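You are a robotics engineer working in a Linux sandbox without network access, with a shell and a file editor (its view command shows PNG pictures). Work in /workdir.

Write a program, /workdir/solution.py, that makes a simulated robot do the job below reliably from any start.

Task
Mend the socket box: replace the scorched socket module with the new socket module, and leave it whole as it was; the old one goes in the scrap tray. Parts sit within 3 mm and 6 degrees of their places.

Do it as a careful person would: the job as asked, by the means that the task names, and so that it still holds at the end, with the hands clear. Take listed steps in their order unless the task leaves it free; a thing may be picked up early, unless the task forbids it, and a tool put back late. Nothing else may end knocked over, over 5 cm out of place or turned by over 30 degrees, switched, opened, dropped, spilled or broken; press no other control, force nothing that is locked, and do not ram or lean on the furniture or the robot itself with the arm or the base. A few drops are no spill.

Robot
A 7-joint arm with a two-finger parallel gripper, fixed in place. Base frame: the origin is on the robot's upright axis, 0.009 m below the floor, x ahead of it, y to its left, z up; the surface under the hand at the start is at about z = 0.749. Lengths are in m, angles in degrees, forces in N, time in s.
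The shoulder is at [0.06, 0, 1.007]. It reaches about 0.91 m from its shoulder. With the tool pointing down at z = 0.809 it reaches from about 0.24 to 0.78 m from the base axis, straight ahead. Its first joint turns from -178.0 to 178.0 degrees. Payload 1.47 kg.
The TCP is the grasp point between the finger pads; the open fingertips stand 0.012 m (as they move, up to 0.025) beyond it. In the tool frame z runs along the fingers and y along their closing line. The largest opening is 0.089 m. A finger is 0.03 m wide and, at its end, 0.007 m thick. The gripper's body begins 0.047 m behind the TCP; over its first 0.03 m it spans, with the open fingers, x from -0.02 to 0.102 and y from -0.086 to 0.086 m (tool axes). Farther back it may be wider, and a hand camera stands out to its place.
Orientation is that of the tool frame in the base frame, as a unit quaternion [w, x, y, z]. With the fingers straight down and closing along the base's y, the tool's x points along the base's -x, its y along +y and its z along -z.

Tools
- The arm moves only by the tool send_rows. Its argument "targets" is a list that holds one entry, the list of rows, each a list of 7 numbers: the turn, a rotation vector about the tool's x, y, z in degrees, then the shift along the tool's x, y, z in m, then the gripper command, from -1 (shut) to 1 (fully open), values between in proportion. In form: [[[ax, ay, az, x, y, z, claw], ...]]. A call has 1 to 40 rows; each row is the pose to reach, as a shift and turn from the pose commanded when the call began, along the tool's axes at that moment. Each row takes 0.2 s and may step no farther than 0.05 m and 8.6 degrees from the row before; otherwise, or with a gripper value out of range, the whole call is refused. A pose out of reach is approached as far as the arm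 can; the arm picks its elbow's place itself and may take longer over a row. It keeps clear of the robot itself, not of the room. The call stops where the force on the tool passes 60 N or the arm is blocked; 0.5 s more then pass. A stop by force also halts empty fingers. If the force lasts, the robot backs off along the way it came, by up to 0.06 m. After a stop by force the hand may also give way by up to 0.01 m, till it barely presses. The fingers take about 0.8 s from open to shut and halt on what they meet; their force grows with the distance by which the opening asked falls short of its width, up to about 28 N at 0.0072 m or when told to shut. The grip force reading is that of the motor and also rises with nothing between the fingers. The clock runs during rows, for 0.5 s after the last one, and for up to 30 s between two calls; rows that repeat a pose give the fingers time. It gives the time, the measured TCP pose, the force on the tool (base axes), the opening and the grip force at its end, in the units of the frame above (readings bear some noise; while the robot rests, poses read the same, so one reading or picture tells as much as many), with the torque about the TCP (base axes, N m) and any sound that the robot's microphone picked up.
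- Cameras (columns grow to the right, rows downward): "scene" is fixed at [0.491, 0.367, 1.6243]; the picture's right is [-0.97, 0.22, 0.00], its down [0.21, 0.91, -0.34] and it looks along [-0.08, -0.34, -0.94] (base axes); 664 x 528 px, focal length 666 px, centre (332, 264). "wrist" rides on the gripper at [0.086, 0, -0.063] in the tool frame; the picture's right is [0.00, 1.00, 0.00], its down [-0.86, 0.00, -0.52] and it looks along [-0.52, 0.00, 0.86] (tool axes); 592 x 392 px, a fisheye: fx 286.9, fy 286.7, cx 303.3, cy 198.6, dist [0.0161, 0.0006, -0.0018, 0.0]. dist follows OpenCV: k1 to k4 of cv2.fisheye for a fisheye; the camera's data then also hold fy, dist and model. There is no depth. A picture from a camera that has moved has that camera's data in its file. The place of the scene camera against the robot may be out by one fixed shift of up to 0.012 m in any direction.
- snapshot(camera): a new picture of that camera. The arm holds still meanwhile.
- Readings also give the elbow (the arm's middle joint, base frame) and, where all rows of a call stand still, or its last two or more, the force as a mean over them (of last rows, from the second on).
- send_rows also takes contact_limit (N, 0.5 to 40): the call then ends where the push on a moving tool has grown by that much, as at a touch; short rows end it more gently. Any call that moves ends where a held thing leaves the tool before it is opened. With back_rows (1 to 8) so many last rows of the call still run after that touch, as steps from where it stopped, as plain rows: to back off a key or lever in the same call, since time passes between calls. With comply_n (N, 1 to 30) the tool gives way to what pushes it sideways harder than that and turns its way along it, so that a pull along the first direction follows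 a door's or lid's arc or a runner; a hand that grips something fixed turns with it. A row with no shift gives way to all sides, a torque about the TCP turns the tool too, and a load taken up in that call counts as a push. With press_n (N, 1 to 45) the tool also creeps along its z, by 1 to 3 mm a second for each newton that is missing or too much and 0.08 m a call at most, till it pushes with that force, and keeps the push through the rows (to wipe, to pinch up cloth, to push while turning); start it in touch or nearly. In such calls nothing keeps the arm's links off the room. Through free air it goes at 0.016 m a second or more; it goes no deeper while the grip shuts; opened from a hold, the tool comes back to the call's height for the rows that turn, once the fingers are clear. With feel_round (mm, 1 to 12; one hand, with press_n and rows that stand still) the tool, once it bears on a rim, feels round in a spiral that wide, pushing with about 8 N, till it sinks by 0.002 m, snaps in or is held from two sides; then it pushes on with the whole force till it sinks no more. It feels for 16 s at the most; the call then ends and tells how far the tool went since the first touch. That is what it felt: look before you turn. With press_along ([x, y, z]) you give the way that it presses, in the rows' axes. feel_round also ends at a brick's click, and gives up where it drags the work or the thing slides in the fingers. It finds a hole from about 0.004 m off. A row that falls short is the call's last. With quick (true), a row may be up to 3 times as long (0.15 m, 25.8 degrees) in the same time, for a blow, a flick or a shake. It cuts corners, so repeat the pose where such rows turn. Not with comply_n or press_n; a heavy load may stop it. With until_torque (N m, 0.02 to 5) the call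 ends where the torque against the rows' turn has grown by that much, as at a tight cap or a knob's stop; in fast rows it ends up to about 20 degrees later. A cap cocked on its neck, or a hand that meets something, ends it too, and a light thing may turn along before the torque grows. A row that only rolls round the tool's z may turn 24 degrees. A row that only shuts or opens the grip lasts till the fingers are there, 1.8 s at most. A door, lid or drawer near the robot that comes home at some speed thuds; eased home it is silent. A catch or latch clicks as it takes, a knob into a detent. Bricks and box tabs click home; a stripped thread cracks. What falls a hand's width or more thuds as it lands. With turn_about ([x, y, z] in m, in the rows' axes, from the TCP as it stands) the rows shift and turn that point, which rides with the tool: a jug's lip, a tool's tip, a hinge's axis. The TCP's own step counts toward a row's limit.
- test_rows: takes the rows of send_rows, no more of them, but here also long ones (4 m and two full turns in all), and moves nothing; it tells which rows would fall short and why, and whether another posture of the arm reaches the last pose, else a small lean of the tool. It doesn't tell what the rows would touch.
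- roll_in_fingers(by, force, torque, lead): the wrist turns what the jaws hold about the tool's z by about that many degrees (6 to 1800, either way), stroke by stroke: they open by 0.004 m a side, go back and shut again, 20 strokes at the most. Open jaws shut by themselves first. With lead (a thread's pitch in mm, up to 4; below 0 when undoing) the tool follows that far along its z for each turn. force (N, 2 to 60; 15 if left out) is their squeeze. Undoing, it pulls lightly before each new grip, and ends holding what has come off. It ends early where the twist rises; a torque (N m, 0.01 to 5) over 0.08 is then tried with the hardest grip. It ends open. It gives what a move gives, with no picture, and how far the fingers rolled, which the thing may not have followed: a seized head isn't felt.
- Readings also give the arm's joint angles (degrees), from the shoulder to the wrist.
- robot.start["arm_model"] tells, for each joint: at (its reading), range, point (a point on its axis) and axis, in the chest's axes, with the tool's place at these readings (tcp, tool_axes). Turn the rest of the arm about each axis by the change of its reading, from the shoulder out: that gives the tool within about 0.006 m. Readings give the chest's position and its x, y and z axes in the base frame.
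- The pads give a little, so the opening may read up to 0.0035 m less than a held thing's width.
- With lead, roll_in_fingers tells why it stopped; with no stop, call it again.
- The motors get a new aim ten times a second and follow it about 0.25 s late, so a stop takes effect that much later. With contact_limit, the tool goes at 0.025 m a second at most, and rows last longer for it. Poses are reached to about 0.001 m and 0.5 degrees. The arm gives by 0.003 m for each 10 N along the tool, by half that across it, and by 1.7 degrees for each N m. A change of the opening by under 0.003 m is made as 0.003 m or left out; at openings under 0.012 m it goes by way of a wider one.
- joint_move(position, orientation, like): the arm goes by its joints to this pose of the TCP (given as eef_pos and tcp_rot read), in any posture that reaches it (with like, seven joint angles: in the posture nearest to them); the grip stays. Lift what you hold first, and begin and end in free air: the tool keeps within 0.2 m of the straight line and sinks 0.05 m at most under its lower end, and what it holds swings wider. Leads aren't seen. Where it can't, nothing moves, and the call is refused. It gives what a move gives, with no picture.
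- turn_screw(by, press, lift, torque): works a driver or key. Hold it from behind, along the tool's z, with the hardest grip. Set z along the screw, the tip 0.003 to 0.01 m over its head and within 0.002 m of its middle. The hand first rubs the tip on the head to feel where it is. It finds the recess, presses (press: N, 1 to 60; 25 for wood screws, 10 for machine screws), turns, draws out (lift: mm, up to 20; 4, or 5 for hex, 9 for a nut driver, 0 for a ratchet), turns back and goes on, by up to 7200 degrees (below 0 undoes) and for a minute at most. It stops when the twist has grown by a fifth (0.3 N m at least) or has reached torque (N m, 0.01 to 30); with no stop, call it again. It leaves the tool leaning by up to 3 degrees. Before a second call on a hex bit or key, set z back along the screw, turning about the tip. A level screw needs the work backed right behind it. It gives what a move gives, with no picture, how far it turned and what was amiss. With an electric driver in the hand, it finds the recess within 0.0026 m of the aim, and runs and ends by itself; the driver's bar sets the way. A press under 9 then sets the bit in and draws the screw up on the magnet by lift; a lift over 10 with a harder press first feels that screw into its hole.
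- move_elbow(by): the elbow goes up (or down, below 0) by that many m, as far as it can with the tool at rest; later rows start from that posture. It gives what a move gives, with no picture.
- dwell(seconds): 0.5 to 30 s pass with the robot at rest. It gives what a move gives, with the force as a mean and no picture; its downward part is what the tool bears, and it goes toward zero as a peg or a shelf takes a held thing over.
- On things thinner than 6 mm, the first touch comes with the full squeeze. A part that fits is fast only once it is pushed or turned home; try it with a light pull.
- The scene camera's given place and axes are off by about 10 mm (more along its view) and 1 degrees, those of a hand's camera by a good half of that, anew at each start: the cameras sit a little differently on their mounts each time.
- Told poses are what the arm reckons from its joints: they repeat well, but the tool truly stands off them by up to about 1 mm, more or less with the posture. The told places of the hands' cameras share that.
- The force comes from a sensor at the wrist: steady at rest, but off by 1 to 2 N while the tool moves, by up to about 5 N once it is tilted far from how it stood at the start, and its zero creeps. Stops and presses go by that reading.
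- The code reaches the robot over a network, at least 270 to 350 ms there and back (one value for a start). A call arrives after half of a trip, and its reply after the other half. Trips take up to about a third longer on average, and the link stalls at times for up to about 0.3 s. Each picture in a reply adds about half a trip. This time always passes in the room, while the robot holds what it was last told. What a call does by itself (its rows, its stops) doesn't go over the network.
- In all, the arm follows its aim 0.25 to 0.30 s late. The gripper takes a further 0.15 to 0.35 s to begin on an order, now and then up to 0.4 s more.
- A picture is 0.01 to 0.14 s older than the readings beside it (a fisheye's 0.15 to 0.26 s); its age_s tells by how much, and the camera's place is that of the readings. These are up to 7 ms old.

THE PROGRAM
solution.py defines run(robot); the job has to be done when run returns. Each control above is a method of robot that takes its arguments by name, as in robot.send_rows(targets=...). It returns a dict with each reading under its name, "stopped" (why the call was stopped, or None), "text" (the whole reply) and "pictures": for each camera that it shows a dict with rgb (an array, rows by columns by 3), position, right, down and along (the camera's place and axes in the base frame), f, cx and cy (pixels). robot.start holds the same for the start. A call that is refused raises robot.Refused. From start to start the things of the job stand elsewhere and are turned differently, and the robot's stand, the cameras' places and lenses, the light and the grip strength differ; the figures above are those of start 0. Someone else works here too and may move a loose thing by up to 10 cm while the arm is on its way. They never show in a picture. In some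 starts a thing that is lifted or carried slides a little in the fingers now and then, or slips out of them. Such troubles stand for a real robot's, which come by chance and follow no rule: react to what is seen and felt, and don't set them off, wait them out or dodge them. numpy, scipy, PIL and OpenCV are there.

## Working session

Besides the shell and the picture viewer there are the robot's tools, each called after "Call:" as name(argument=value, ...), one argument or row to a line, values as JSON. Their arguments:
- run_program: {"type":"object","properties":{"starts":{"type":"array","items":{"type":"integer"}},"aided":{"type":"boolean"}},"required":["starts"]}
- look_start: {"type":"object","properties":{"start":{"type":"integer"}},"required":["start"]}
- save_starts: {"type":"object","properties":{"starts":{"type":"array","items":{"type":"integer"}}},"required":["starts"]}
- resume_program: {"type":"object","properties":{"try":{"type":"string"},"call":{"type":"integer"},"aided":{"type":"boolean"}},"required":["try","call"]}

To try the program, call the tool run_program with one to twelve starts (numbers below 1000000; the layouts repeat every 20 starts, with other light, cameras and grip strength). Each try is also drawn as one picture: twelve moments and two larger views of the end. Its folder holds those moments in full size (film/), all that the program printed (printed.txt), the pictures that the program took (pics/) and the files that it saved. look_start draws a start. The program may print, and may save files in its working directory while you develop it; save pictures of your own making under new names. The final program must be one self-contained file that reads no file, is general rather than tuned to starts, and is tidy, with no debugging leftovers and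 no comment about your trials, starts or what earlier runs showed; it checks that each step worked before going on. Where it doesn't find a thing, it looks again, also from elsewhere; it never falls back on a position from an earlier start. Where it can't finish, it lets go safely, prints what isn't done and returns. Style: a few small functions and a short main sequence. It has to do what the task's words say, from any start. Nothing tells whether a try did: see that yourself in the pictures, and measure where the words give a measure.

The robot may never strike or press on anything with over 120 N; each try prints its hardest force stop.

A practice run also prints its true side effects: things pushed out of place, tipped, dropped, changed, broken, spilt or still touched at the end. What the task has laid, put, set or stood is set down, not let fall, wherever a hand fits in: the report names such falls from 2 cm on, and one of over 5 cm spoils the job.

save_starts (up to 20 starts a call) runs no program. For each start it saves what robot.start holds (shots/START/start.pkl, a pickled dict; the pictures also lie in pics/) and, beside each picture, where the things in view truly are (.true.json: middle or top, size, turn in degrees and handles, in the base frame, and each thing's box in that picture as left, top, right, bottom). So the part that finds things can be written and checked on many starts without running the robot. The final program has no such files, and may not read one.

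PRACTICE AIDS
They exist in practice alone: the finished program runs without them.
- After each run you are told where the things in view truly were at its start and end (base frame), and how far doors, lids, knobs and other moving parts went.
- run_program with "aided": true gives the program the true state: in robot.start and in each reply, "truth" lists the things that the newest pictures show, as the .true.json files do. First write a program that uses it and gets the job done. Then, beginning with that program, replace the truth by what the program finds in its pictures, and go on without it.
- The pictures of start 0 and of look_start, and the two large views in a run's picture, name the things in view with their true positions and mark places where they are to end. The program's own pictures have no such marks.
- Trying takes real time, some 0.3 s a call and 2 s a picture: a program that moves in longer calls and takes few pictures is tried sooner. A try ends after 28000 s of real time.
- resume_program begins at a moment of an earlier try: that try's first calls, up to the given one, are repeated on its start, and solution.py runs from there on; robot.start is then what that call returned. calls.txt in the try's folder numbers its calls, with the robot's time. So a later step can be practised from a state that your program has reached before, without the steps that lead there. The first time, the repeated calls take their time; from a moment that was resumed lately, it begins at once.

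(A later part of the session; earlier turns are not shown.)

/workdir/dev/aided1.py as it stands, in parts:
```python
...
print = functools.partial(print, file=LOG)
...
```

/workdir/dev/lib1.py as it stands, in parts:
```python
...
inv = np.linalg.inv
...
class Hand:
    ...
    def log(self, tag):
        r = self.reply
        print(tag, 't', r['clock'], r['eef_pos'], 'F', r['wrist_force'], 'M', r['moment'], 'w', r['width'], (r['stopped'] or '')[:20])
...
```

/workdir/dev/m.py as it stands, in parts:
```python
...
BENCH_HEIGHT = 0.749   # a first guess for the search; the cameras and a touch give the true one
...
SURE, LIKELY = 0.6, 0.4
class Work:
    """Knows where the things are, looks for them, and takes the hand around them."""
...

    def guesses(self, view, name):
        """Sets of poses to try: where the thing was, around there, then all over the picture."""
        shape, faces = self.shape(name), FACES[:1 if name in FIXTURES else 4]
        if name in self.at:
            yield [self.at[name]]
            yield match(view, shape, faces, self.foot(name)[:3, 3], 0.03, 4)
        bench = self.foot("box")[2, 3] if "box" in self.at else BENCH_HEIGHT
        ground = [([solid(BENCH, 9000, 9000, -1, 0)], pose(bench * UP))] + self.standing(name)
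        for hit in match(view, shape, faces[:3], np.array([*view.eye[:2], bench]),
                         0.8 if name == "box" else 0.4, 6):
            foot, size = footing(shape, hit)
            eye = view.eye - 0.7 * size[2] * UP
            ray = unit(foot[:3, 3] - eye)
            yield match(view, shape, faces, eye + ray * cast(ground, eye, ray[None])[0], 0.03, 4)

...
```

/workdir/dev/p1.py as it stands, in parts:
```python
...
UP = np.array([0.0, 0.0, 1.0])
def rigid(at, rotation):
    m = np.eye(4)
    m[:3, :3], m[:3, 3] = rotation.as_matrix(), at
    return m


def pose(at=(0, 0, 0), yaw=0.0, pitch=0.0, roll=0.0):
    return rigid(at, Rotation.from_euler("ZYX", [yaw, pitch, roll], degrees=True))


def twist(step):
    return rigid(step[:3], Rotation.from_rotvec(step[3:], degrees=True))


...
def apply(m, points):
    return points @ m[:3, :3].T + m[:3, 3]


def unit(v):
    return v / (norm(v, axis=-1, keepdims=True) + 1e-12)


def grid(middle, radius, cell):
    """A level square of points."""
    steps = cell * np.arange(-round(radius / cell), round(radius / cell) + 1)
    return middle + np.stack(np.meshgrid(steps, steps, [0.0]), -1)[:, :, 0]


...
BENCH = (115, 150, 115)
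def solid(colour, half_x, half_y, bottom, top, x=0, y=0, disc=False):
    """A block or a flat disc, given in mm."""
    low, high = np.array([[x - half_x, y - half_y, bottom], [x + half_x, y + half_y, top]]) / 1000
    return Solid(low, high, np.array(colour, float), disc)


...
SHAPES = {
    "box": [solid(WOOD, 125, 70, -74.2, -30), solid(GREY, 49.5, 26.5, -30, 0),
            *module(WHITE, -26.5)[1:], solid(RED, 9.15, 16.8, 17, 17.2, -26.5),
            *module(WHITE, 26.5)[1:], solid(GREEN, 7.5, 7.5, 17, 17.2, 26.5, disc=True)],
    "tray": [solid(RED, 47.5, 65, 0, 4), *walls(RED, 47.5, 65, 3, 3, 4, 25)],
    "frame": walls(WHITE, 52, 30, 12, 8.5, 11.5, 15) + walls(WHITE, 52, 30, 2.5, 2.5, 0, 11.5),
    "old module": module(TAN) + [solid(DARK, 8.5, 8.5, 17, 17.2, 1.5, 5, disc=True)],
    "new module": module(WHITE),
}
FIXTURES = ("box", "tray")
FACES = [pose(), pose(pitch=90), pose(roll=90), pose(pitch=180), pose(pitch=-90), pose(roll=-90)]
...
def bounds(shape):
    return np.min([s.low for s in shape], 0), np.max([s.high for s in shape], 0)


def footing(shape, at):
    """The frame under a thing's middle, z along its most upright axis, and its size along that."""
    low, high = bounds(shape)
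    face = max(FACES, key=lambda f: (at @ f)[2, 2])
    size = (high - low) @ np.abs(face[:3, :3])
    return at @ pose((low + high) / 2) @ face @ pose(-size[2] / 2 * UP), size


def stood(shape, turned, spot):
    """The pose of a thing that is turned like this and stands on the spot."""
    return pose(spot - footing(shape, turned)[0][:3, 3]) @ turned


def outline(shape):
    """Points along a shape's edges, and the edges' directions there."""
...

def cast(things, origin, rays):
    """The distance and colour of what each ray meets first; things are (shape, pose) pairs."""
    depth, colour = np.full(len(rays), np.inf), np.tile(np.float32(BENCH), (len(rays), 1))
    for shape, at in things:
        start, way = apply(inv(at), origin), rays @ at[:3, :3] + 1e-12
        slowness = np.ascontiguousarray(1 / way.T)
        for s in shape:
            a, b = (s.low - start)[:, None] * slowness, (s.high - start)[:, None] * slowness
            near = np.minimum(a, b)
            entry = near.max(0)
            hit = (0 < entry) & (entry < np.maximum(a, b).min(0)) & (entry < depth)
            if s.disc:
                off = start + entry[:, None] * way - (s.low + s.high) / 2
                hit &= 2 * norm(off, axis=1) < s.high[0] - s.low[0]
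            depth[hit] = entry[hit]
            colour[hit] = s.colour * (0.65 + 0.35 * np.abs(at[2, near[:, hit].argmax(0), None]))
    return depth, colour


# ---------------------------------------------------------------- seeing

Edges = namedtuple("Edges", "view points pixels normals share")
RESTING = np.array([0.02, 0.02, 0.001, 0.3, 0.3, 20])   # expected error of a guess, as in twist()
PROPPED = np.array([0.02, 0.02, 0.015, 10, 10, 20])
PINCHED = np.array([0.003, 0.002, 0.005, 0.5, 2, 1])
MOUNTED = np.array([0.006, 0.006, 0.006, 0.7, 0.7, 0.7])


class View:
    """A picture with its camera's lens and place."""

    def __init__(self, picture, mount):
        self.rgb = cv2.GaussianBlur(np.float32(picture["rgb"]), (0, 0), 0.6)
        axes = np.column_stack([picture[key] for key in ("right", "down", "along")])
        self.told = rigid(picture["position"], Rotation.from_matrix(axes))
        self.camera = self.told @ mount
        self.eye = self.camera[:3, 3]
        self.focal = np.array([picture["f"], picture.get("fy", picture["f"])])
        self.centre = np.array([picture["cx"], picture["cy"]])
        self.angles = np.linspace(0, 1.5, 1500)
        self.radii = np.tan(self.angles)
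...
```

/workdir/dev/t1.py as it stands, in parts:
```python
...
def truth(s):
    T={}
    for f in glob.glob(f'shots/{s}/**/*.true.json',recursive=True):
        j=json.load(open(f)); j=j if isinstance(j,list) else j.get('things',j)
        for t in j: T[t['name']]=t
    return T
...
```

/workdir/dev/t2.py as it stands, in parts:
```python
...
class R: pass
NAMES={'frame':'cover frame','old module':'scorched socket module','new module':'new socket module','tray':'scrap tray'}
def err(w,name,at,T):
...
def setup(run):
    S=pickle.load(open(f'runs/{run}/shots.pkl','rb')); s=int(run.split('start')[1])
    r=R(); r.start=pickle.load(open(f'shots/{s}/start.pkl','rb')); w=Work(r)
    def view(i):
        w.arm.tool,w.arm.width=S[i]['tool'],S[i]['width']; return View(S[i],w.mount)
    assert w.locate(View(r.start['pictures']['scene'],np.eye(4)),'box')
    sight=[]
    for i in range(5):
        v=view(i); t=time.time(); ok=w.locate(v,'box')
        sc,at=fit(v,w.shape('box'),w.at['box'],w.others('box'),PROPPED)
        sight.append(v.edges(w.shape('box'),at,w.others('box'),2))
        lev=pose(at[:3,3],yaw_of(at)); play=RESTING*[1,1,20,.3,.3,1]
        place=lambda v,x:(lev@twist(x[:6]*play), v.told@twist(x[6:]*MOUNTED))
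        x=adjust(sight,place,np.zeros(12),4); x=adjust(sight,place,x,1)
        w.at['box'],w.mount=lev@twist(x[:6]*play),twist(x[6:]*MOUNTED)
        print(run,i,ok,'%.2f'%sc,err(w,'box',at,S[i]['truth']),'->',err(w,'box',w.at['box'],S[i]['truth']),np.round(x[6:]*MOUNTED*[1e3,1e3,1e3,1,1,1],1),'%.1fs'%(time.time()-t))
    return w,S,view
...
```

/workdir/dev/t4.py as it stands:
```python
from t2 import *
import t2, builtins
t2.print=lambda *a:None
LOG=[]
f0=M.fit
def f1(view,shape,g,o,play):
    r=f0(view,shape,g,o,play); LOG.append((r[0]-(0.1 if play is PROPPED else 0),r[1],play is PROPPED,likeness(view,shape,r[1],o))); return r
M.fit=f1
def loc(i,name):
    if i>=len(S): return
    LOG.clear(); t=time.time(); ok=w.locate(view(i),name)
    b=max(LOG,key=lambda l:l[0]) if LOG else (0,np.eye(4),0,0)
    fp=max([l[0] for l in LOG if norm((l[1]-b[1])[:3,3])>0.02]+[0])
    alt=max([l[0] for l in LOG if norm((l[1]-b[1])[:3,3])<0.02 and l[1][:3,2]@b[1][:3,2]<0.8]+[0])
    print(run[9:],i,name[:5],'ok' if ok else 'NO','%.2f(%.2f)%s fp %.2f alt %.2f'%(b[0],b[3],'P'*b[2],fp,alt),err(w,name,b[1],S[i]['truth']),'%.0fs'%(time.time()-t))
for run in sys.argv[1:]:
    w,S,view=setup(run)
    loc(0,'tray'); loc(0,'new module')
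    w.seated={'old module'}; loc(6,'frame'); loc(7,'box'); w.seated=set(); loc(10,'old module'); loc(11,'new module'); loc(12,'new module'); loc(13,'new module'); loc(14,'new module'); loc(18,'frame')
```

View /workdir/v/a.png

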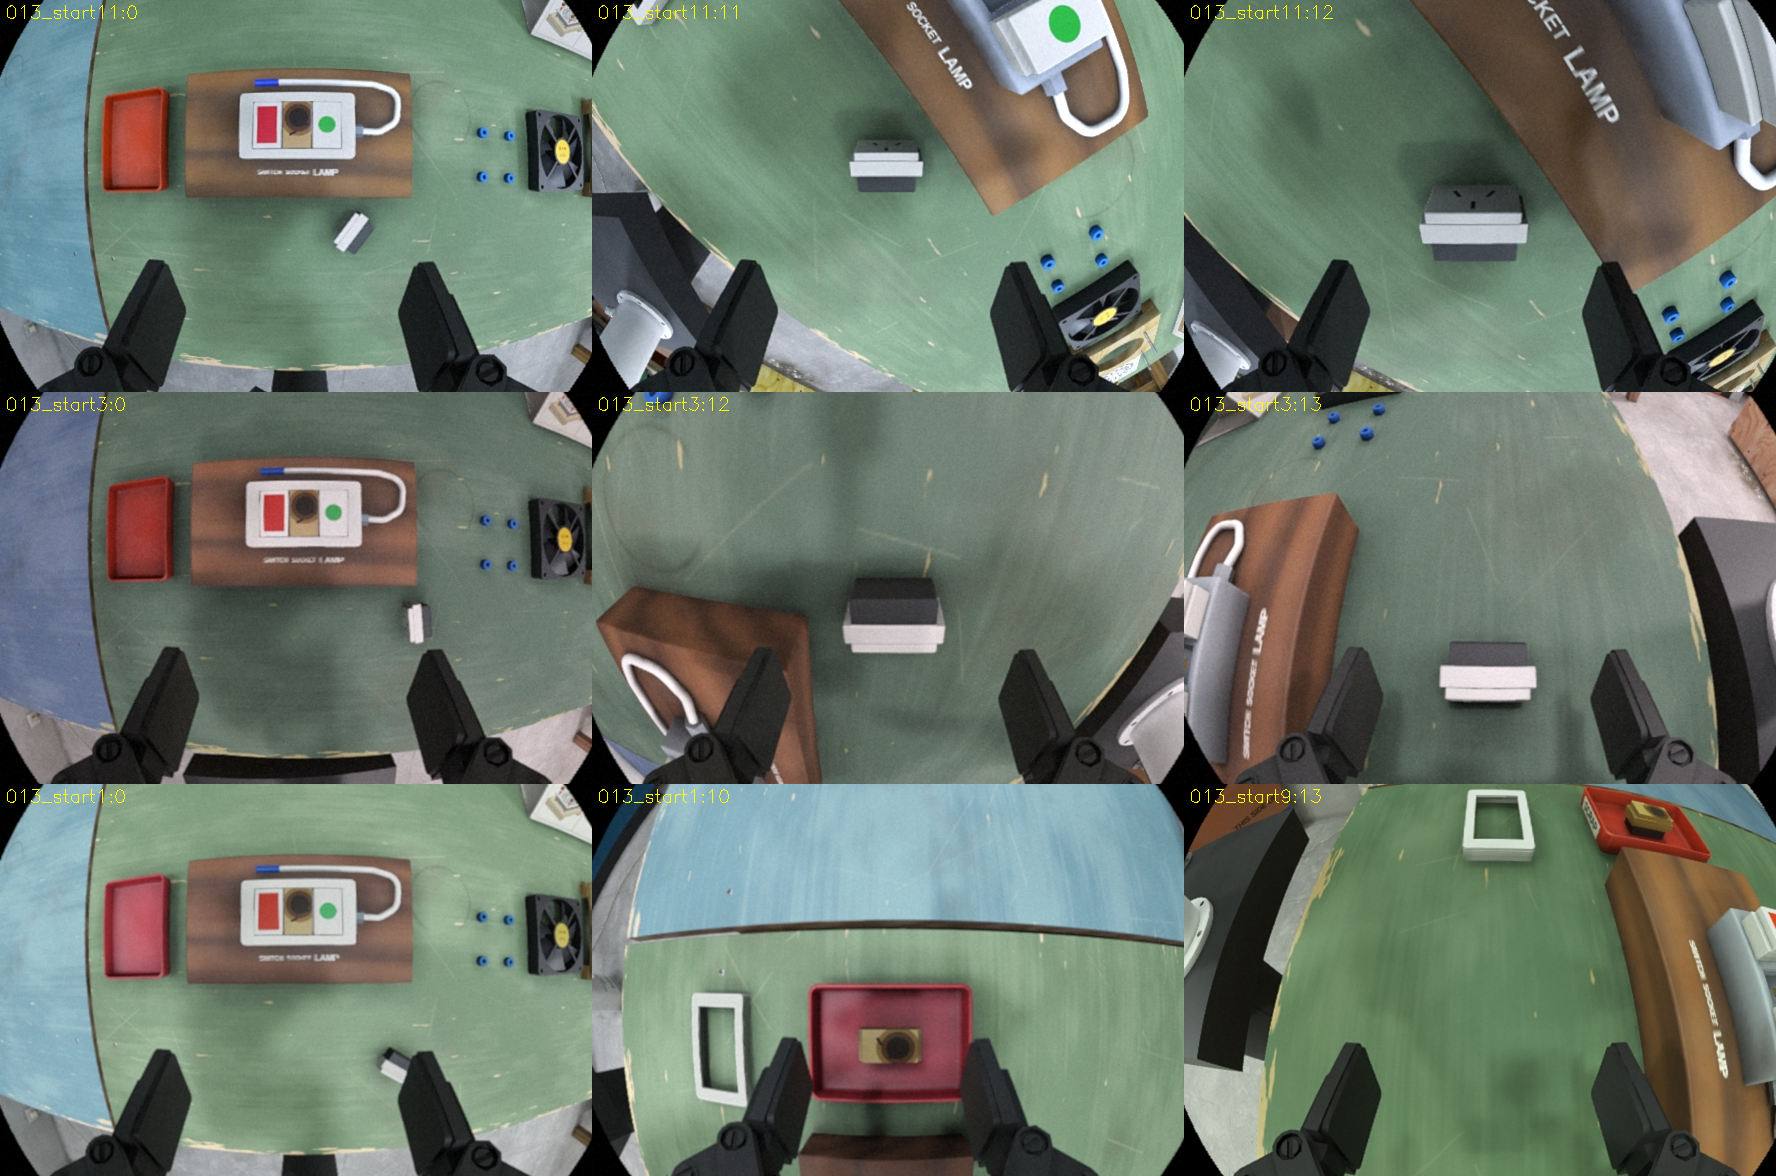

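```bash
cd /workdir && python3 - <<'E'
s=open('dev/p1.py').read()
a=s.index('def cast(')
s=s[:a]+'''def cast(things, origin, rays):
    """What each ray meets first of the (shape, pose) pairs: its distance, colour and steepness."""
    depth, steep = np.full(len(rays), np.inf), np.zeros(len(rays))
    colour = np.tile(np.array(BENCH, float), (len(rays), 1))
    for shape, at in things:
        start, way = apply(inv(at), origin), rays @ at[:3, :3] + 1e-12
        slowness = np.ascontiguousarray(1 / way.T)
        for s in shape:
            a, b = (s.low - start)[:, None] * slowness, (s.high - start)[:, None] * slowness
            near = np.minimum(a, b)
            entry = near.max(0)
            hit = (0 < entry) & (entry < np.maximum(a, b).min(0)) & (entry < depth)
            if s.disc:
                off = start + entry[:, None] * way - (s.low + s.high) / 2
                hit &= 2 * norm(off, axis=1) < s.high[0] - s.low[0]
            depth[hit], colour[hit] = entry[hit], s.colour
            steep[hit] = 1 - np.abs(at[2, near[:, hit].argmax(0)])
    return depth, colour, steep


# ---------------------------------------------------------------- seeing

Edges = namedtuple("Edges", "view points pixels normals share")
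RESTING = np.array([0.02, 0.02, 0.001, 0.3, 0.3, 20])   # expected error of a guess, as in twist()
PROPPED = np.array([0.02, 0.02, 0.015, 10, 10, 20])
PINCHED = np.array([0.003, 0.002, 0.005, 0.5, 2, 1])
MOUNTED = np.array([0.006, 0.006, 0.006, 0.7, 0.7, 0.7])


def tone(rgb):
    """Colours with their hue stressed, on a scale where the light only adds an offset."""
    level = np.log(np.maximum(rgb, 0) + 30)
    return np.float32(4 * level - 3 * level.mean(-1, keepdims=True))


class View:
    """A picture with its camera's lens and place."""

    def __init__(self, picture, mount):
        self.rgb = cv2.GaussianBlur(np.float32(picture["rgb"]), (0, 0), 0.6)
        axes = np.column_stack([picture[key] for key in ("right", "down", "along")])
        self.told = rigid(picture["position"], Rotation.from_matrix(axes))
        self.camera = self.told @ mount
        self.eye = self.camera[:3, 3]
        self.focal = np.array([picture["f"], picture.get("fy", picture["f"])])
        self.centre = np.array([picture["cx"], picture["cy"]])
        self.angles = np.linspace(0, 1.5, 1500)
        self.radii = np.tan(self.angles)
        if "dist" in picture:
            self.radii = self.angles * np.polyval([*picture["dist"][::-1], 1], self.angles ** 2)

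    def project(self, points, camera=None):
        q = apply(inv(self.camera if camera is None else camera), points)
        angle = np.arctan2(norm(q[..., :2], axis=-1), q[..., 2])
        radius = np.interp(angle, self.angles, self.radii)[..., None]
        return unit(q[..., :2]) * radius * self.focal + self.centre

    def colours(self, pixels):
        return cv2.remap(self.rgb, np.float32(pixels), None, cv2.INTER_CUBIC, None, cv2.BORDER_REPLICATE)

    def shows(self, things, points):
        """Which points are in the picture and not hidden."""
        pixels, rays = self.project(points), points - self.eye
        inside = ((pixels > 8) & (pixels + 8 < self.rgb.shape[1::-1])).all(1)
        inside &= unit(rays) @ self.camera[:3, 2] > 0.55
        return inside & (cast(things, self.eye, unit(rays))[0] > norm(rays, axis=1) - 0.0001)

    def draw(self, things, points, shade):
        """The colours to expect toward these points if upright faces lose this share of light."""
        _, colour, steep = cast(things, self.eye, unit(points.reshape(-1, 3) - self.eye))
        return (colour * (1 - shade * steep[:, None])).reshape(points.shape)

    def edges(self, shape, at, others, reach):
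        """Seek each visible edge point within so many pixels of where it is expected."""
        things, (points, ways) = others + [(shape, at)], outline(shape)
        seen = self.shows(things, apply(at, points))
        points, world = points[seen], apply(at, points[seen])
        sight = world - self.eye
        aside = 0.0025 * norm(sight, axis=1)[:, None] * unit(np.cross(sight, ways[seen] @ at[:3, :3].T))
        contrasts = np.array([self.draw(things, world + aside, shade) - self.draw(things, world - aside, shade)
                              for shade in (0.1, 0.7)])
        sharp = norm(contrasts, axis=2).max(0) > 80
        if sharp.sum() < 20:
            return Edges(self, points[:0], np.zeros((0, 2)), np.zeros((0, 2)), 0.0)
        pixels = self.project(world[sharp])
        normals = unit(self.project((world + aside)[sharp]) - pixels)
        offsets, found = self.steps(pixels, normals, unit(contrasts[:, sharp]), reach)
        pixels += offsets[:, None] * normals
        return Edges(self, points[sharp][found], pixels[found], normals[found], found.mean())

    def steps(self, pixels, normals, contrasts, reach):
        """Where along each normal the colour steps as expected, and whether it does at all."""
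        offsets = np.arange(-reach - 1, reach + 1.1, 0.5)
        lines = pixels[:, None] + offsets[:, None] * normals[:, None]
        along = normals[:, None, ::-1] * [1, -1]
        strips = np.mean([self.colours(lines + side * along) for side in (-1, 0, 1)], 0)
        slope = np.einsum("nsc,knc->kns", strips[:, 2:] - strips[:, :-2], contrasts).max(0)
        before, here, after, offsets = slope[:, :-2], slope[:, 1:-1], slope[:, 2:], offsets[2:-2]
        merit = here * ((here >= before) & (here > after)) * np.exp(-0.5 * (offsets / reach) ** 2)
        exact = offsets + 0.25 * (before - after) / np.minimum(before - 2 * here + after, -1e-6)
        return exact[np.arange(len(merit)), merit.argmax(1)], merit.max(1) > 6


def adjust(sightings, place, unknowns, spread):
    """The unknowns for which place(view, unknowns) -> (thing, camera) best explains the edges."""
    def misses(x):
        result = [x]
        for e in sightings:
            at, camera = place(e.view, x)
            off = ((e.view.project(apply(at, e.points), camera) - e.pixels) * e.normals).sum(1)
            result.append(np.sign(off) * np.sqrt(np.log1p((off / spread) ** 2) * 60 * spread / max(len(off), 1)))
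        return np.concatenate(result)
    return least_squares(misses, unknowns, method="lm", xtol=1e-3, ftol=1e-4).x


def fit(view, shape, guess, others, play):
    """Refine a guessed pose by the picture's edges. Gives how well it then fits, and the pose."""
    foot, size = footing(shape, guess)
    pivot = foot @ pose(size[2] * UP)
    rest = inv(pivot) @ guess

    def place(view, x):
        return pivot @ twist(x * play) @ rest, view.camera
    x, at = np.zeros(6), guess
    for reach in np.geomspace(np.clip(1.3 / norm(pivot[:3, 3] - view.eye), 5, 10), 2, 5):
        x = adjust([view.edges(shape, at, others, reach)], place, x, reach / 4)
        at = place(view, x)[0]
    return likeness(view, shape, at, others) * view.edges(shape, at, others, 1).share, at


def likeness(view, shape, at, others):
    """The correlation between picture and drawing on a thing's level faces and just around it."""
    low, high = bounds(shape)
    points = apply(at, np.random.default_rng(0).uniform(low - 0.012, high + 0.012, (2000, 3)))
    _, drawn, steep = cast(others + [(shape, at)], view.eye, unit(points - view.eye))
    use = view.shows(others, points) & (steep < 0.5)
    if use.sum() < 200:
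        return 0.0
    pair = tone(view.colours(view.project(points[use])[None])[0]), tone(drawn[use])
    return float(np.vdot(*(unit((c - c.mean(0)).ravel()) for c in pair)))


def match(view, shape, faces, floor, spot, radius):
    """Slide drawings of a thing that stands on a floor over the picture; gives poses, best first."""
    low, high = bounds(shape)
    half = 0.55 * norm(high - low)
    cell, middle = min(half / 18, 0.005), spot + 0.7 * (high - low)[2] * UP
    picture = tone(view.colours(view.project(grid(middle, radius + half, cell))))
    patch, ground, hits = grid(middle, half, cell), ([solid(floor, 900, 900, -1, 0)], pose(spot)), []
    for face in faces:
        poses = [stood(shape, pose(yaw=yaw) @ face, spot) for yaw in range(0, 360, 12)]
        scores = np.array([cv2.matchTemplate(picture, tone(view.draw([ground, (shape, at)], patch, 0.45)),
                                             cv2.TM_CCOEFF_NORMED) for at in poses])
        best, mid = scores.max(0), scores.shape[1] // 2
        for i, j in np.argwhere((best == cv2.dilate(best, np.ones((19, 19)))) & (best > 0.3)):
            shift = pose(((j - mid) * cell, (i - mid) * cell, 0))
            hits.append((best[i, j], shift @ poses[scores[:, i, j].argmax()]))
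    return [at for _, at in sorted(hits, key=lambda hit: -hit[0])]
'''
open('dev/p1.py','w').write(s)
s=open('dev/p2.py').read()
a=s.index('    def guesses(')
s=s[:a]+'''    def floor(self, name, point):
        """The colour of what bears a thing at this point, and the spot on it."""
        bench = self.foot("box")[2, 3] if "box" in self.at else BENCH_HEIGHT
        above = np.array([*point[:2], bench + 1])
        bearers = [(self.shape(n), self.at[n]) for n in FIXTURES if name not in FIXTURES]
        depth, colour, _ = cast(bearers, above, -UP[None])
        return colour[0], above - min(depth[0], 1) * UP

    def guesses(self, view, name):
        """Sets of poses to try: where the thing was, around there, then all over the picture."""
        def around(point, radius):
            return match(view, self.shape(name), FACES[:1 if name in FIXTURES else 4], *self.floor(name, point), radius)
        if name in self.at:
            yield [self.at[name]]
            yield around(self.at[name][:3, 3], 0.04)[:4]
        tried = []
        for hit in around(view.eye, view.eye[2] - BENCH_HEIGHT):
            if len(tried) < 5 and all(norm(hit[:3, 3] - point) > 0.04 for point in tried):
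                tried.append(hit[:3, 3])
                yield around(hit[:3, 3], 0.03)[:4]
        if name not in FIXTURES:
            yield around(self.at["tray"][:3, 3], 0.06)[:4]
            yield around(apply(self.at["box"], np.array([0, -0.05, 0])), 0.14)[:4]

    def locate(self, view, name):
        """Seek a thing that is not held in one picture; tells whether it is there."""
        shape, others, fits = self.shape(name), self.others(name), [(0.0, None)]
        for guesses in self.guesses(view, name):
            for guess, (play, doubt) in product(guesses, ((RESTING, 0.0), (PROPPED, 0.1))):
                score, at = fit(view, shape, guess, others, play)
                fits.append((score - doubt, at))
            score, at = max(fits, key=lambda found: found[0])
            if score > SURE:
                break
        if score > LIKELY:
            if name != "box" and name in self.at:
                at = max(at, at @ pose(yaw=180), key=lambda m: np.trace(inv(self.at[name]) @ m))
            self.at[name] = at
        return score > LIKELY
'''
open('dev/p2.py','w').write(s)
E
cat dev/p1.py dev/p2.py > dev/m.py; export OMP_NUM_THREADS=1; (python3 dev/t4.py 013_start{0,1,2,9} > /tmp/a.txt 2>&1 &  python3 dev/t4.py 013_start{3,4,11,12} > /tmp/b.txt 2>&1; wait); cat /tmp/a.txt /tmp/b.txt | sort -s -n -k2,2
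```

```text
0 0 tray ok 0.62(0.91) fp 0.00 alt 0.00 d[-0.5, 0.8, -1.1] y-0.0 t0.1 0s
0 0 new m NO 0.22(0.75) fp 0.20 alt 0.08 d[103.2, 236.7, 43.9] y-1.1 t-0.1 6s
1 0 tray ok 0.64(0.90) fp 0.00 alt 0.00 d[-0.2, 0.1, -0.8] y0.6 t0.1 0s
1 0 new m ok 0.44(0.50) fp 0.41 alt 0.00 d[48.5, 260.7, 45.2] y31.3 t0.0 6s
2 0 tray ok 0.64(0.92) fp 0.00 alt 0.00 d[-0.5, 1.4, -1.1] y-0.0 t0.1 0s
2 0 new m ok 0.88(0.88) fp 0.35 alt 0.25 d[-0.4, 1.0, -0.3] y-1.1 t-0.1 3s
9 0 tray ok 0.62(0.90) fp 0.00 alt 0.00 d[-3.4, 1.3, -1.8] y0.5 t0.1 0s
9 0 new m ok 0.83(0.83) fp 0.28 alt 0.72 d[2.1, 3.0, -0.8] y-1.3 t-0.1 3s
3 0 tray ok 0.57(0.92) fp 0.27 alt 0.00 d[-2.8, -1.5, -1.9] y1.5 t0.1 1s
3 0 new m ok 0.46(0.53) fp 0.22 alt 0.05 d[166.2, 160.7, 44.3] y82.3 t-0.0 6s
4 0 tray ok 0.64(0.91) fp 0.00 alt 0.00 d[1.6, -0.4, -0.6] y-0.1 t0.1 0s
4 0 new m ok 0.51(0.74) fp 0.32 alt 0.08 d[105.4, 175.1, 56.1] y-39.4 t-0.2 6s
11 0 tray ok 0.62(0.91) fp 0.00 alt 0.00 d[-1.7, -0.4, -1.2] y0.8 t0.1 0s
11 0 new m ok 0.63(0.78) fp 0.46 alt 0.40 d[1.2, -0.6, 0.5] y1.3 t0.0 4s
12 0 tray ok 0.63(0.85)P fp 0.00 alt 0.00 d[-5.2, 6.3, -12.1] y-0.1 t3.0 0s
12 0 new m ok 0.47(0.47) fp 0.19 alt 0.00 d[-222.2, 113.7, 44.0] y-4.7 t-0.0 6s
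0 6 frame ok 0.72(0.76) fp 0.29 alt 0.22 d[-0.8, 0.7, -0.4] y-0.3 t0.0 1s
1 6 frame ok 0.69(0.82) fp 0.00 alt 0.28 d[1.4, 0.3, 0.4] y0.3 t0.1 1s
2 6 frame ok 0.76(0.85) fp 0.00 alt 0.31 d[-0.2, -0.3, -0.6] y-0.1 t0.1 1s
9 6 frame ok 0.76(0.88) fp 0.32 alt 0.23 d[-1.8, 0.6, -0.1] y0.5 t0.0 1s
3 6 frame ok 0.67(0.80) fp 0.00 alt 0.30 d[0.3, -0.1, -0.2] y0.5 t0.0 1s
4 6 frame ok 0.69(0.77) fp 0.00 alt 0.24 d[0.6, -0.4, 0.3] y-0.2 t0.2 1s
11 6 frame ok 0.70(0.83) fp 0.00 alt 0.31 d[-1.3, -0.4, 0.6] y0.4 t0.0 1s
12 6 frame ok 0.69(0.81) fp 0.00 alt 0.29 d[-0.7, -0.6, 0.8] y0.5 t0.0 1s
0 7 box ok 0.67(0.72) fp 0.00 alt 0.00 d[-0.6, 1.0, -0.1] y-0.2 t0.2 0s
1 7 box ok 0.60(0.69) fp 0.00 alt 0.00 d[1.1, 0.1, -0.1] y0.3 t0.2 0s
2 7 box ok 0.64(0.71) fp 0.00 alt 0.00 d[-0.1, 0.5, 0.4] y-0.1 t0.1 0s
9 7 box ok 0.64(0.73) fp 0.00 alt 0.00 d[0.2, 1.4, -0.5] y0.4 t0.1 0s
3 7 box ok 0.58(0.74) fp 0.12 alt 0.00 d[1.0, -0.4, 0.3] y1.1 t0.2 1s
4 7 box ok 0.64(0.69) fp 0.00 alt 0.00 d[0.1, 0.1, 0.9] y0.1 t0.1 0s
11 7 box ok 0.64(0.70) fp 0.00 alt 0.00 d[-0.3, 0.1, -0.1] y0.5 t0.1 0s
12 7 box ok 0.66(0.73) fp 0.00 alt 0.00 d[0.1, 0.0, 0.1] y0.3 t0.1 0s
0 10 old m ok 0.77(0.81) fp 0.00 alt 0.43 d[-0.2, 0.8, -0.1] y1.1 t0.1 2s
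1 10 old m ok 0.62(0.72) fp 0.00 alt 0.28 d[0.5, 0.1, -0.7] y0.6 t0.2 2s
2 10 old m ok 0.67(0.82) fp 0.00 alt 0.43 d[-0.1, 0.5, -0.7] y0.4 t0.2 2s
9 10 old m ok 0.66(0.74) fp 0.00 alt 0.25 d[-0.8, 1.5, -2.5] y0.8 t0.2 2s
3 10 old m ok 0.62(0.78)P fp 0.00 alt 0.27 d[1.2, -0.9, 0.5] y0.6 t4.8 2s
4 10 old m ok 0.59(0.79) fp 0.17 alt 0.37 d[0.8, 0.3, -0.2] y-0.0 t0.0 6s
11 10 old m ok 0.68(0.78)P fp 0.00 alt 0.47 d[-0.2, -1.3, -2.1] y-0.0 t7.3 2s
12 10 old m ok 0.54(0.73) fp 0.09 alt 0.39 d[0.6, -0.4, -3.9] y0.8 t0.1 6s
0 11 new m ok 0.81(0.88) fp 0.09 alt 0.28 d[-0.7, 0.5, -1.2] y-0.2 t0.2 1s
1 11 new m ok 0.87(0.90) fp 0.22 alt 0.39 d[-0.4, -0.5, -0.7] y-0.0 t-0.1 2s
2 11 new m ok 0.83(0.88) fp 0.00 alt 0.00 d[-0.0, 1.6, -0.9] y-0.8 t0.0 0s
9 11 new m ok 0.71(0.79) fp 0.00 alt 0.00 d[-0.5, 1.6, -1.4] y1.2 t0.0 0s
3 11 new m ok 0.69(0.79) fp 0.04 alt 0.42 d[0.7, 0.1, -0.8] y0.9 t-0.1 2s
4 11 new m ok 0.77(0.85) fp 0.18 alt 0.48 d[1.2, -0.4, -0.6] y-0.6 t-0.1 2s
11 11 new m ok 0.72(0.80) fp 0.00 alt 0.00 d[0.3, -0.7, -0.1] y0.8 t0.1 0s
12 11 new m ok 0.78(0.83) fp 0.58 alt 0.21 d[0.2, 0.5, -0.6] y0.0 t0.0 3s
0 12 new m ok 0.86(0.87) fp 0.00 alt 0.00 d[-0.8, 0.6, -1.4] y-0.4 t0.3 0s
1 12 new m ok 0.64(0.87) fp 0.00 alt 0.00 d[-1.4, -0.2, -1.5] y-0.7 t-0.2 0s
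2 12 new m ok 0.83(0.89) fp 0.00 alt 0.00 d[0.0, 1.3, -0.5] y-0.4 t0.2 0s
9 12 new m ok 0.66(0.79) fp 0.16 alt 0.29 d[9.1, 0.5, -1.8] y-69.3 t-0.1 2s
3 12 new m ok 0.58(0.80) fp 0.19 alt 0.29 d[0.5, 0.3, -1.5] y1.2 t-0.1 6s
4 12 new m ok 0.66(0.85) fp 0.00 alt 0.00 d[0.6, 0.5, -1.1] y0.3 t-0.2 0s
11 12 new m ok 0.65(0.78) fp 0.00 alt 0.00 d[-0.1, -0.4, -0.2] y0.8 t0.1 0s
12 12 new m ok 0.77(0.79) fp 0.09 alt 0.18 d[1.5, -2.7, -1.9] y24.1 t-0.0 2s
0 13 new m ok 0.81(0.84) fp -0.00 alt 0.10 d[-0.4, 1.2, -1.6] y-0.3 t0.2 2s
1 13 new m ok 0.80(0.81) fp 0.03 alt 0.29 d[0.0, 0.7, -0.2] y0.5 t0.1 2s
2 13 new m ok 0.83(0.84) fp 0.00 alt 0.46 d[-0.1, 0.4, -0.4] y-0.5 t0.3 2s
9 13 new m ok 0.55(0.61) fp 0.23 alt 0.35 d[-69.3, 361.0, 5.8] y-69.8 t-89.7 6s
3 13 new m ok 0.42(0.61) fp 0.13 alt 0.38 d[-0.6, 1.0, 2.9] y1.5 t-89.7 5s
4 13 new m ok 0.78(0.79) fp 0.03 alt 0.38 d[1.2, 0.1, -0.3] y-0.5 t0.0 1s
11 13 new m ok 0.78(0.80) fp 0.23 alt 0.42 d[-0.0, -0.4, -0.6] y0.5 t0.4 2s
12 13 new m ok 0.86(0.91) fp 0.75 alt 0.00 d[3.6, 1.8, -2.2] y-1.5 t-0.0 0s
0 14 new m ok 0.75(0.78) fp 0.17 alt 0.25 d[-1.0, -0.1, -0.9] y0.1 t0.1 1s
1 14 new m ok 0.83(0.87) fp 0.19 alt 0.26 d[0.8, -0.4, -0.4] y-0.1 t0.1 1s
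2 14 new m ok 0.86(0.89) fp 0.38 alt 0.34 d[0.5, 0.7, 0.0] y0.3 t0.2 1s
3 14 new m ok 0.81(0.84) fp 0.00 alt 0.00 d[0.4, -0.4, -0.2] y1.0 t0.1 0s
4 14 new m ok 0.76(0.81) fp 0.17 alt 0.24 d[1.0, -0.9, 0.6] y-0.6 t0.1 1s
11 14 new m ok 0.85(0.87) fp 0.34 alt 0.35 d[-0.6, -0.6, 0.1] y0.4 t0.1 1s
0 18 frame ok 0.50(0.62) fp 0.00 alt 0.00 d[-1.1, 0.7, -1.3] y-0.3 t0.2 3s
1 18 frame ok 0.50(0.65) fp 0.00 alt 0.00 d[1.0, 0.2, 0.1] y0.2 t0.1 3s
2 18 frame ok 0.68(0.82) fp 0.00 alt 0.00 d[5.7, 0.5, -0.4] y3.4 t0.0 1s
3 18 frame ok 0.60(0.74) fp 0.00 alt 0.00 d[0.3, 0.5, 0.0] y0.6 t0.0 0s
4 18 frame ok 0.53(0.68) fp 0.00 alt 0.00 d[0.9, -0.1, 0.3] y-0.2 t0.1 3s
11 18 frame ok 0.55(0.70) fp 0.00 alt 0.00 d[-0.4, -0.3, 0.4] y0.3 t0.2 3s
```

```bash
cd /workdir && python3 - <<'E'
s=open('dev/p1.py').read()
a=s.index('def likeness(')
s=s[:a]+'''def concord(picture, drawings):
    """How well each drawing agrees with each window of a picture in pattern and contrast, up to 1."""
    size = drawings[0].shape[:2]
    means = [cv2.blur(p, size[::-1], anchor=(0, 0)) for p in (picture, picture ** 2)]
    spread = (means[1] - means[0] ** 2).sum(2)[:picture.shape[0] - size[0] + 1, :picture.shape[1] - size[1] + 1]
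    return np.array([2 * cv2.matchTemplate(picture, d, cv2.TM_CCOEFF) / np.prod(size)
                     / (spread + d.var((0, 1)).sum() + 1e-6) for d in drawings])


def likeness(view, shape, at, others):
    """How well picture and drawing agree on a thing's level faces and just around it."""
    low, high = bounds(shape)
    points = apply(at, np.random.default_rng(0).uniform(low - 0.012, high + 0.012, (2000, 3)))
    _, drawn, steep = cast(others + [(shape, at)], view.eye, unit(points - view.eye))
    use = view.shows(others, points) & (steep < 0.5)
    if use.sum() < 200:
        return 0.0
    return concord(tone(view.colours(view.project(points[None, use]))), [tone(drawn[None, use])]).item()


def match(view, shape, faces, floor, spot, radius):
    """Slide drawings of a thing that stands on a floor over the picture; gives poses, best first."""
    low, high = bounds(shape)
    half = 0.55 * norm(high - low)
    cell, middle = min(half / 18, 0.005), spot + 0.7 * (high - low)[2] * UP
    picture = tone(view.colours(view.project(grid(middle, radius + half, cell))))
    patch, ground, hits = grid(middle, half, cell), ([solid(floor, 900, 900, -1, 0)], pose(spot)), []
    for face in faces:
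        poses = [stood(shape, pose(yaw=yaw) @ face, spot) for yaw in range(0, 360, 12)]
        scores = concord(picture, [tone(view.draw([ground, (shape, at)], patch, 0.45)) for at in poses])
        best, mid = scores.max(0), scores.shape[1] // 2
        for i, j in np.argwhere((best == cv2.dilate(best, np.ones((19, 19)))) & (best > 0.3)):
            shift = pose(((j - mid) * cell, (i - mid) * cell, 0))
            hits.append((best[i, j], shift @ poses[scores[:, i, j].argmax()]))
    return [at for _, at in sorted(hits, key=lambda hit: -hit[0])]
'''
open('dev/p1.py','w').write(s)
E
cat dev/p1.py dev/p2.py > dev/m.py
cat > dev/t5.py <<'E'
from t2 import *
import t2,os,inspect
t2.print=lambda *a:None
def truth(s):
    T={}
    for f in glob.glob(f'shots/{s}/**/*.true.json',recursive=True):
        j=json.load(open(f)); j=j if isinstance(j,list) else j.get('things',j)
        for t in j: T[t['name']]=t
    return T
def mpose(t): return pose(t['centre'],t['yaw'],-t['tilt'])@pose((0,0,-0.00175))
if not os.path.exists('/tmp/cases.pkl'):
    cases=[]
    for s in (0,2,3,4,9,11,12):
        w,S,view=setup(f'013_start{s}'); v=view(0); w.locate(v,'tray')
        cases.append((f'{s}sv',v,w.others('x'),mpose(S[0]['truth']['new socket module']),w.foot('box')[2,3]))
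    for s in range(20):
        st=pickle.load(open(f'shots/{s}/start.pkl','rb')); T=truth(s); r=R(); r.start=st; w=Work(r)
        v=View(st['pictures']['wrist'],np.eye(4))
        if not w.locate(v,'box'): continue
        _,b=fit(v,w.shape('box'),w.at['box'],[],PROPPED)
        tb=pose(np.array(T['cover frame']['centre'])-[0,0,.0075],T['cover frame']['yaw'])
        v.camera=pose((tb-b)[:3,3])@v.camera; v.eye=v.camera[:3,3]; w.at['box']=tb
        mp=mpose(T['new socket module'])
        if v.shows(w.others('x'),apply(mp,outline(SHAPES['new module'])[0])).all(): cases.append((f'{s}w',v,w.others('x'),mp,tb[2,3]-.0742))
    pickle.dump(cases,open('/tmp/cases.pkl','wb'))
cases=pickle.load(open('/tmp/cases.pkl','rb'))
exec(inspect.getsource(M.match).replace('[at for _, at in sorted(hits, key=lambda hit: -hit[0])]','sorted(hits, key=lambda hit: -hit[0])').replace('def match','def match2'),M.__dict__)
for k,off in eval(sys.argv[1]):
    def tone(rgb):
        level=np.log(np.maximum(rgb,0)+off)-np.log(128+off); return np.float32(k*level-(k-1)*level.mean(-1,keepdims=True))
    M.tone=tone; out=[]
    for tag,v,oth,mp,z in cases:
        h=M.match2(v,SHAPES['new module'],FACES[:4],BENCH,np.array([*v.eye[:2],z]),v.eye[2]-z)
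        tr=max([s for s,a in h if norm((a-mp)[:2,3])<0.025]+[0]); fa=max([s for s,a in h if norm((a-mp)[:2,3])>0.04]+[0])
        sc,at=fit(v,SHAPES['new module'],mp,oth,RESTING)
        out.append((tr,fa,likeness(v,SHAPES['new module'],at,oth)))
    o=np.array(out); print(k,off,'true',np.round(np.sort(o[:,0])[[0,1,2,len(o)//2]],2),'margin',np.round(np.sort(o[:,0]-o[:,1])[[0,1,2,len(o)//2]],2),'like',np.round(np.sort(o[:,2])[[0,1,2,len(o)//2]],2),len(o),cases[np.argmin(o[:,0]-o[:,1])][0],flush=True)
E
export OMP_NUM_THREADS=1; python3 dev/t5.py "[]"; (python3 dev/t5.py "[(1,300),(2,300),(3,300),(4,300)]" > /tmp/a.txt 2>&1 &  python3 dev/t5.py "[(2,30),(3,30),(4,30),(3,100)]" > /tmp/b.txt 2>&1; wait); cat /tmp/a.txt /tmp/b.txt
```

```text
Traceback (most recent call last):
  File "/workdir/dev/t5.py", line 19, in <module>
    if not w.locate(v,'box'): continue
           ~~~~~~~~^^^^^^^^^
  File "/workdir/dev/m.py", line 505, in locate
    if score > LIKELY:
       ^^^^^
UnboundLocalError: cannot access local variable 'score' where it is not associated with a value
Traceback (most recent call last):
  File "/workdir/dev/t5.py", line 19, in <module>
    if not w.locate(v,'box'): continue
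           ~~~~~~~~^^^^^^^^^
  File "/workdir/dev/m.py", line 505, in locate
    if score > LIKELY:
       ^^^^^
UnboundLocalError: cannot access local variable 'score' where it is not associated with a valueTraceback (most recent call last):
  File "/workdir/dev/t5.py", line 19, in <module>
    if not w.locate(v,'box'): continue
           ~~~~~~~~^^^^^^^^^
  File "/workdir/dev/m.py", line 505, in locate
    if score > LIKELY:
       ^^^^^
UnboundLocalError: cannot access local variable 'score' where it is not associated with a value
```

```bash
cd /workdir && python3 - <<'E'
s=open('dev/p2.py').read()
a=s.index('    def locate(')
s=s[:a]+'''    def locate(self, view, name):
        """Seek a thing that is not held in one picture; tells whether it is there."""
        shape, others, best, found = self.shape(name), self.others(name), LIKELY, None
        for guesses in self.guesses(view, name):
            for guess, (play, doubt) in product(guesses, ((RESTING, 0.0), (PROPPED, 0.1))):
                score, at = fit(view, shape, guess, others, play)
                if score - doubt > best:
                    best, found = score - doubt, at
            if best > SURE:
                break
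        if found is None:
            return False
        if name != "box" and np.trace(inv(self.at.get(name, found))[:2] @ found[:, :2]) < 0:
            found = found @ pose(yaw=180)
        self.at[name] = found
        return True
'''
open('dev/p2.py','w').write(s)
E
cat dev/p1.py dev/p2.py > dev/m.py
export OMP_NUM_THREADS=1; python3 dev/t5.py "[]"; (python3 dev/t5.py "[(1,300),(2,300),(3,300),(4,300)]" > /tmp/a.txt 2>&1 &  python3 dev/t5.py "[(2,30),(3,30),(4,30),(3,100)]" > /tmp/b.txt 2>&1; wait); cat /tmp/a.txt /tmp/b.txt
```

```text
1 300 true [0.55 0.59 0.66 0.74] margin [-0.07 -0.05  0.08  0.16] like [0.75 0.78 0.8  0.84] 16 9sv
2 300 true [0.54 0.59 0.66 0.74] margin [-0.07  0.02  0.09  0.21] like [0.75 0.79 0.79 0.84] 16 9sv
3 300 true [0.52 0.59 0.64 0.73] margin [-0.07  0.06  0.12  0.27] like [0.75 0.78 0.79 0.83] 16 9sv
4 300 true [0.5  0.59 0.62 0.72] margin [-0.07  0.08  0.14  0.31] like [0.75 0.77 0.78 0.83] 16 9sv
2 30 true [0.53 0.57 0.61 0.67] margin [-0.11  0.04  0.07  0.15] like [0.65 0.7  0.72 0.77] 16 9sv
3 30 true [0.54 0.54 0.6  0.66] margin [-0.11  0.06  0.13  0.21] like [0.66 0.7  0.71 0.77] 16 9sv
4 30 true [0.53 0.55 0.57 0.66] margin [-0.1   0.1   0.14  0.27] like [0.67 0.71 0.71 0.8 ] 16 9sv
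3 100 true [0.56 0.56 0.6  0.7 ] margin [-0.09  0.09  0.1   0.25] like [0.71 0.75 0.76 0.81] 16 9sv
```

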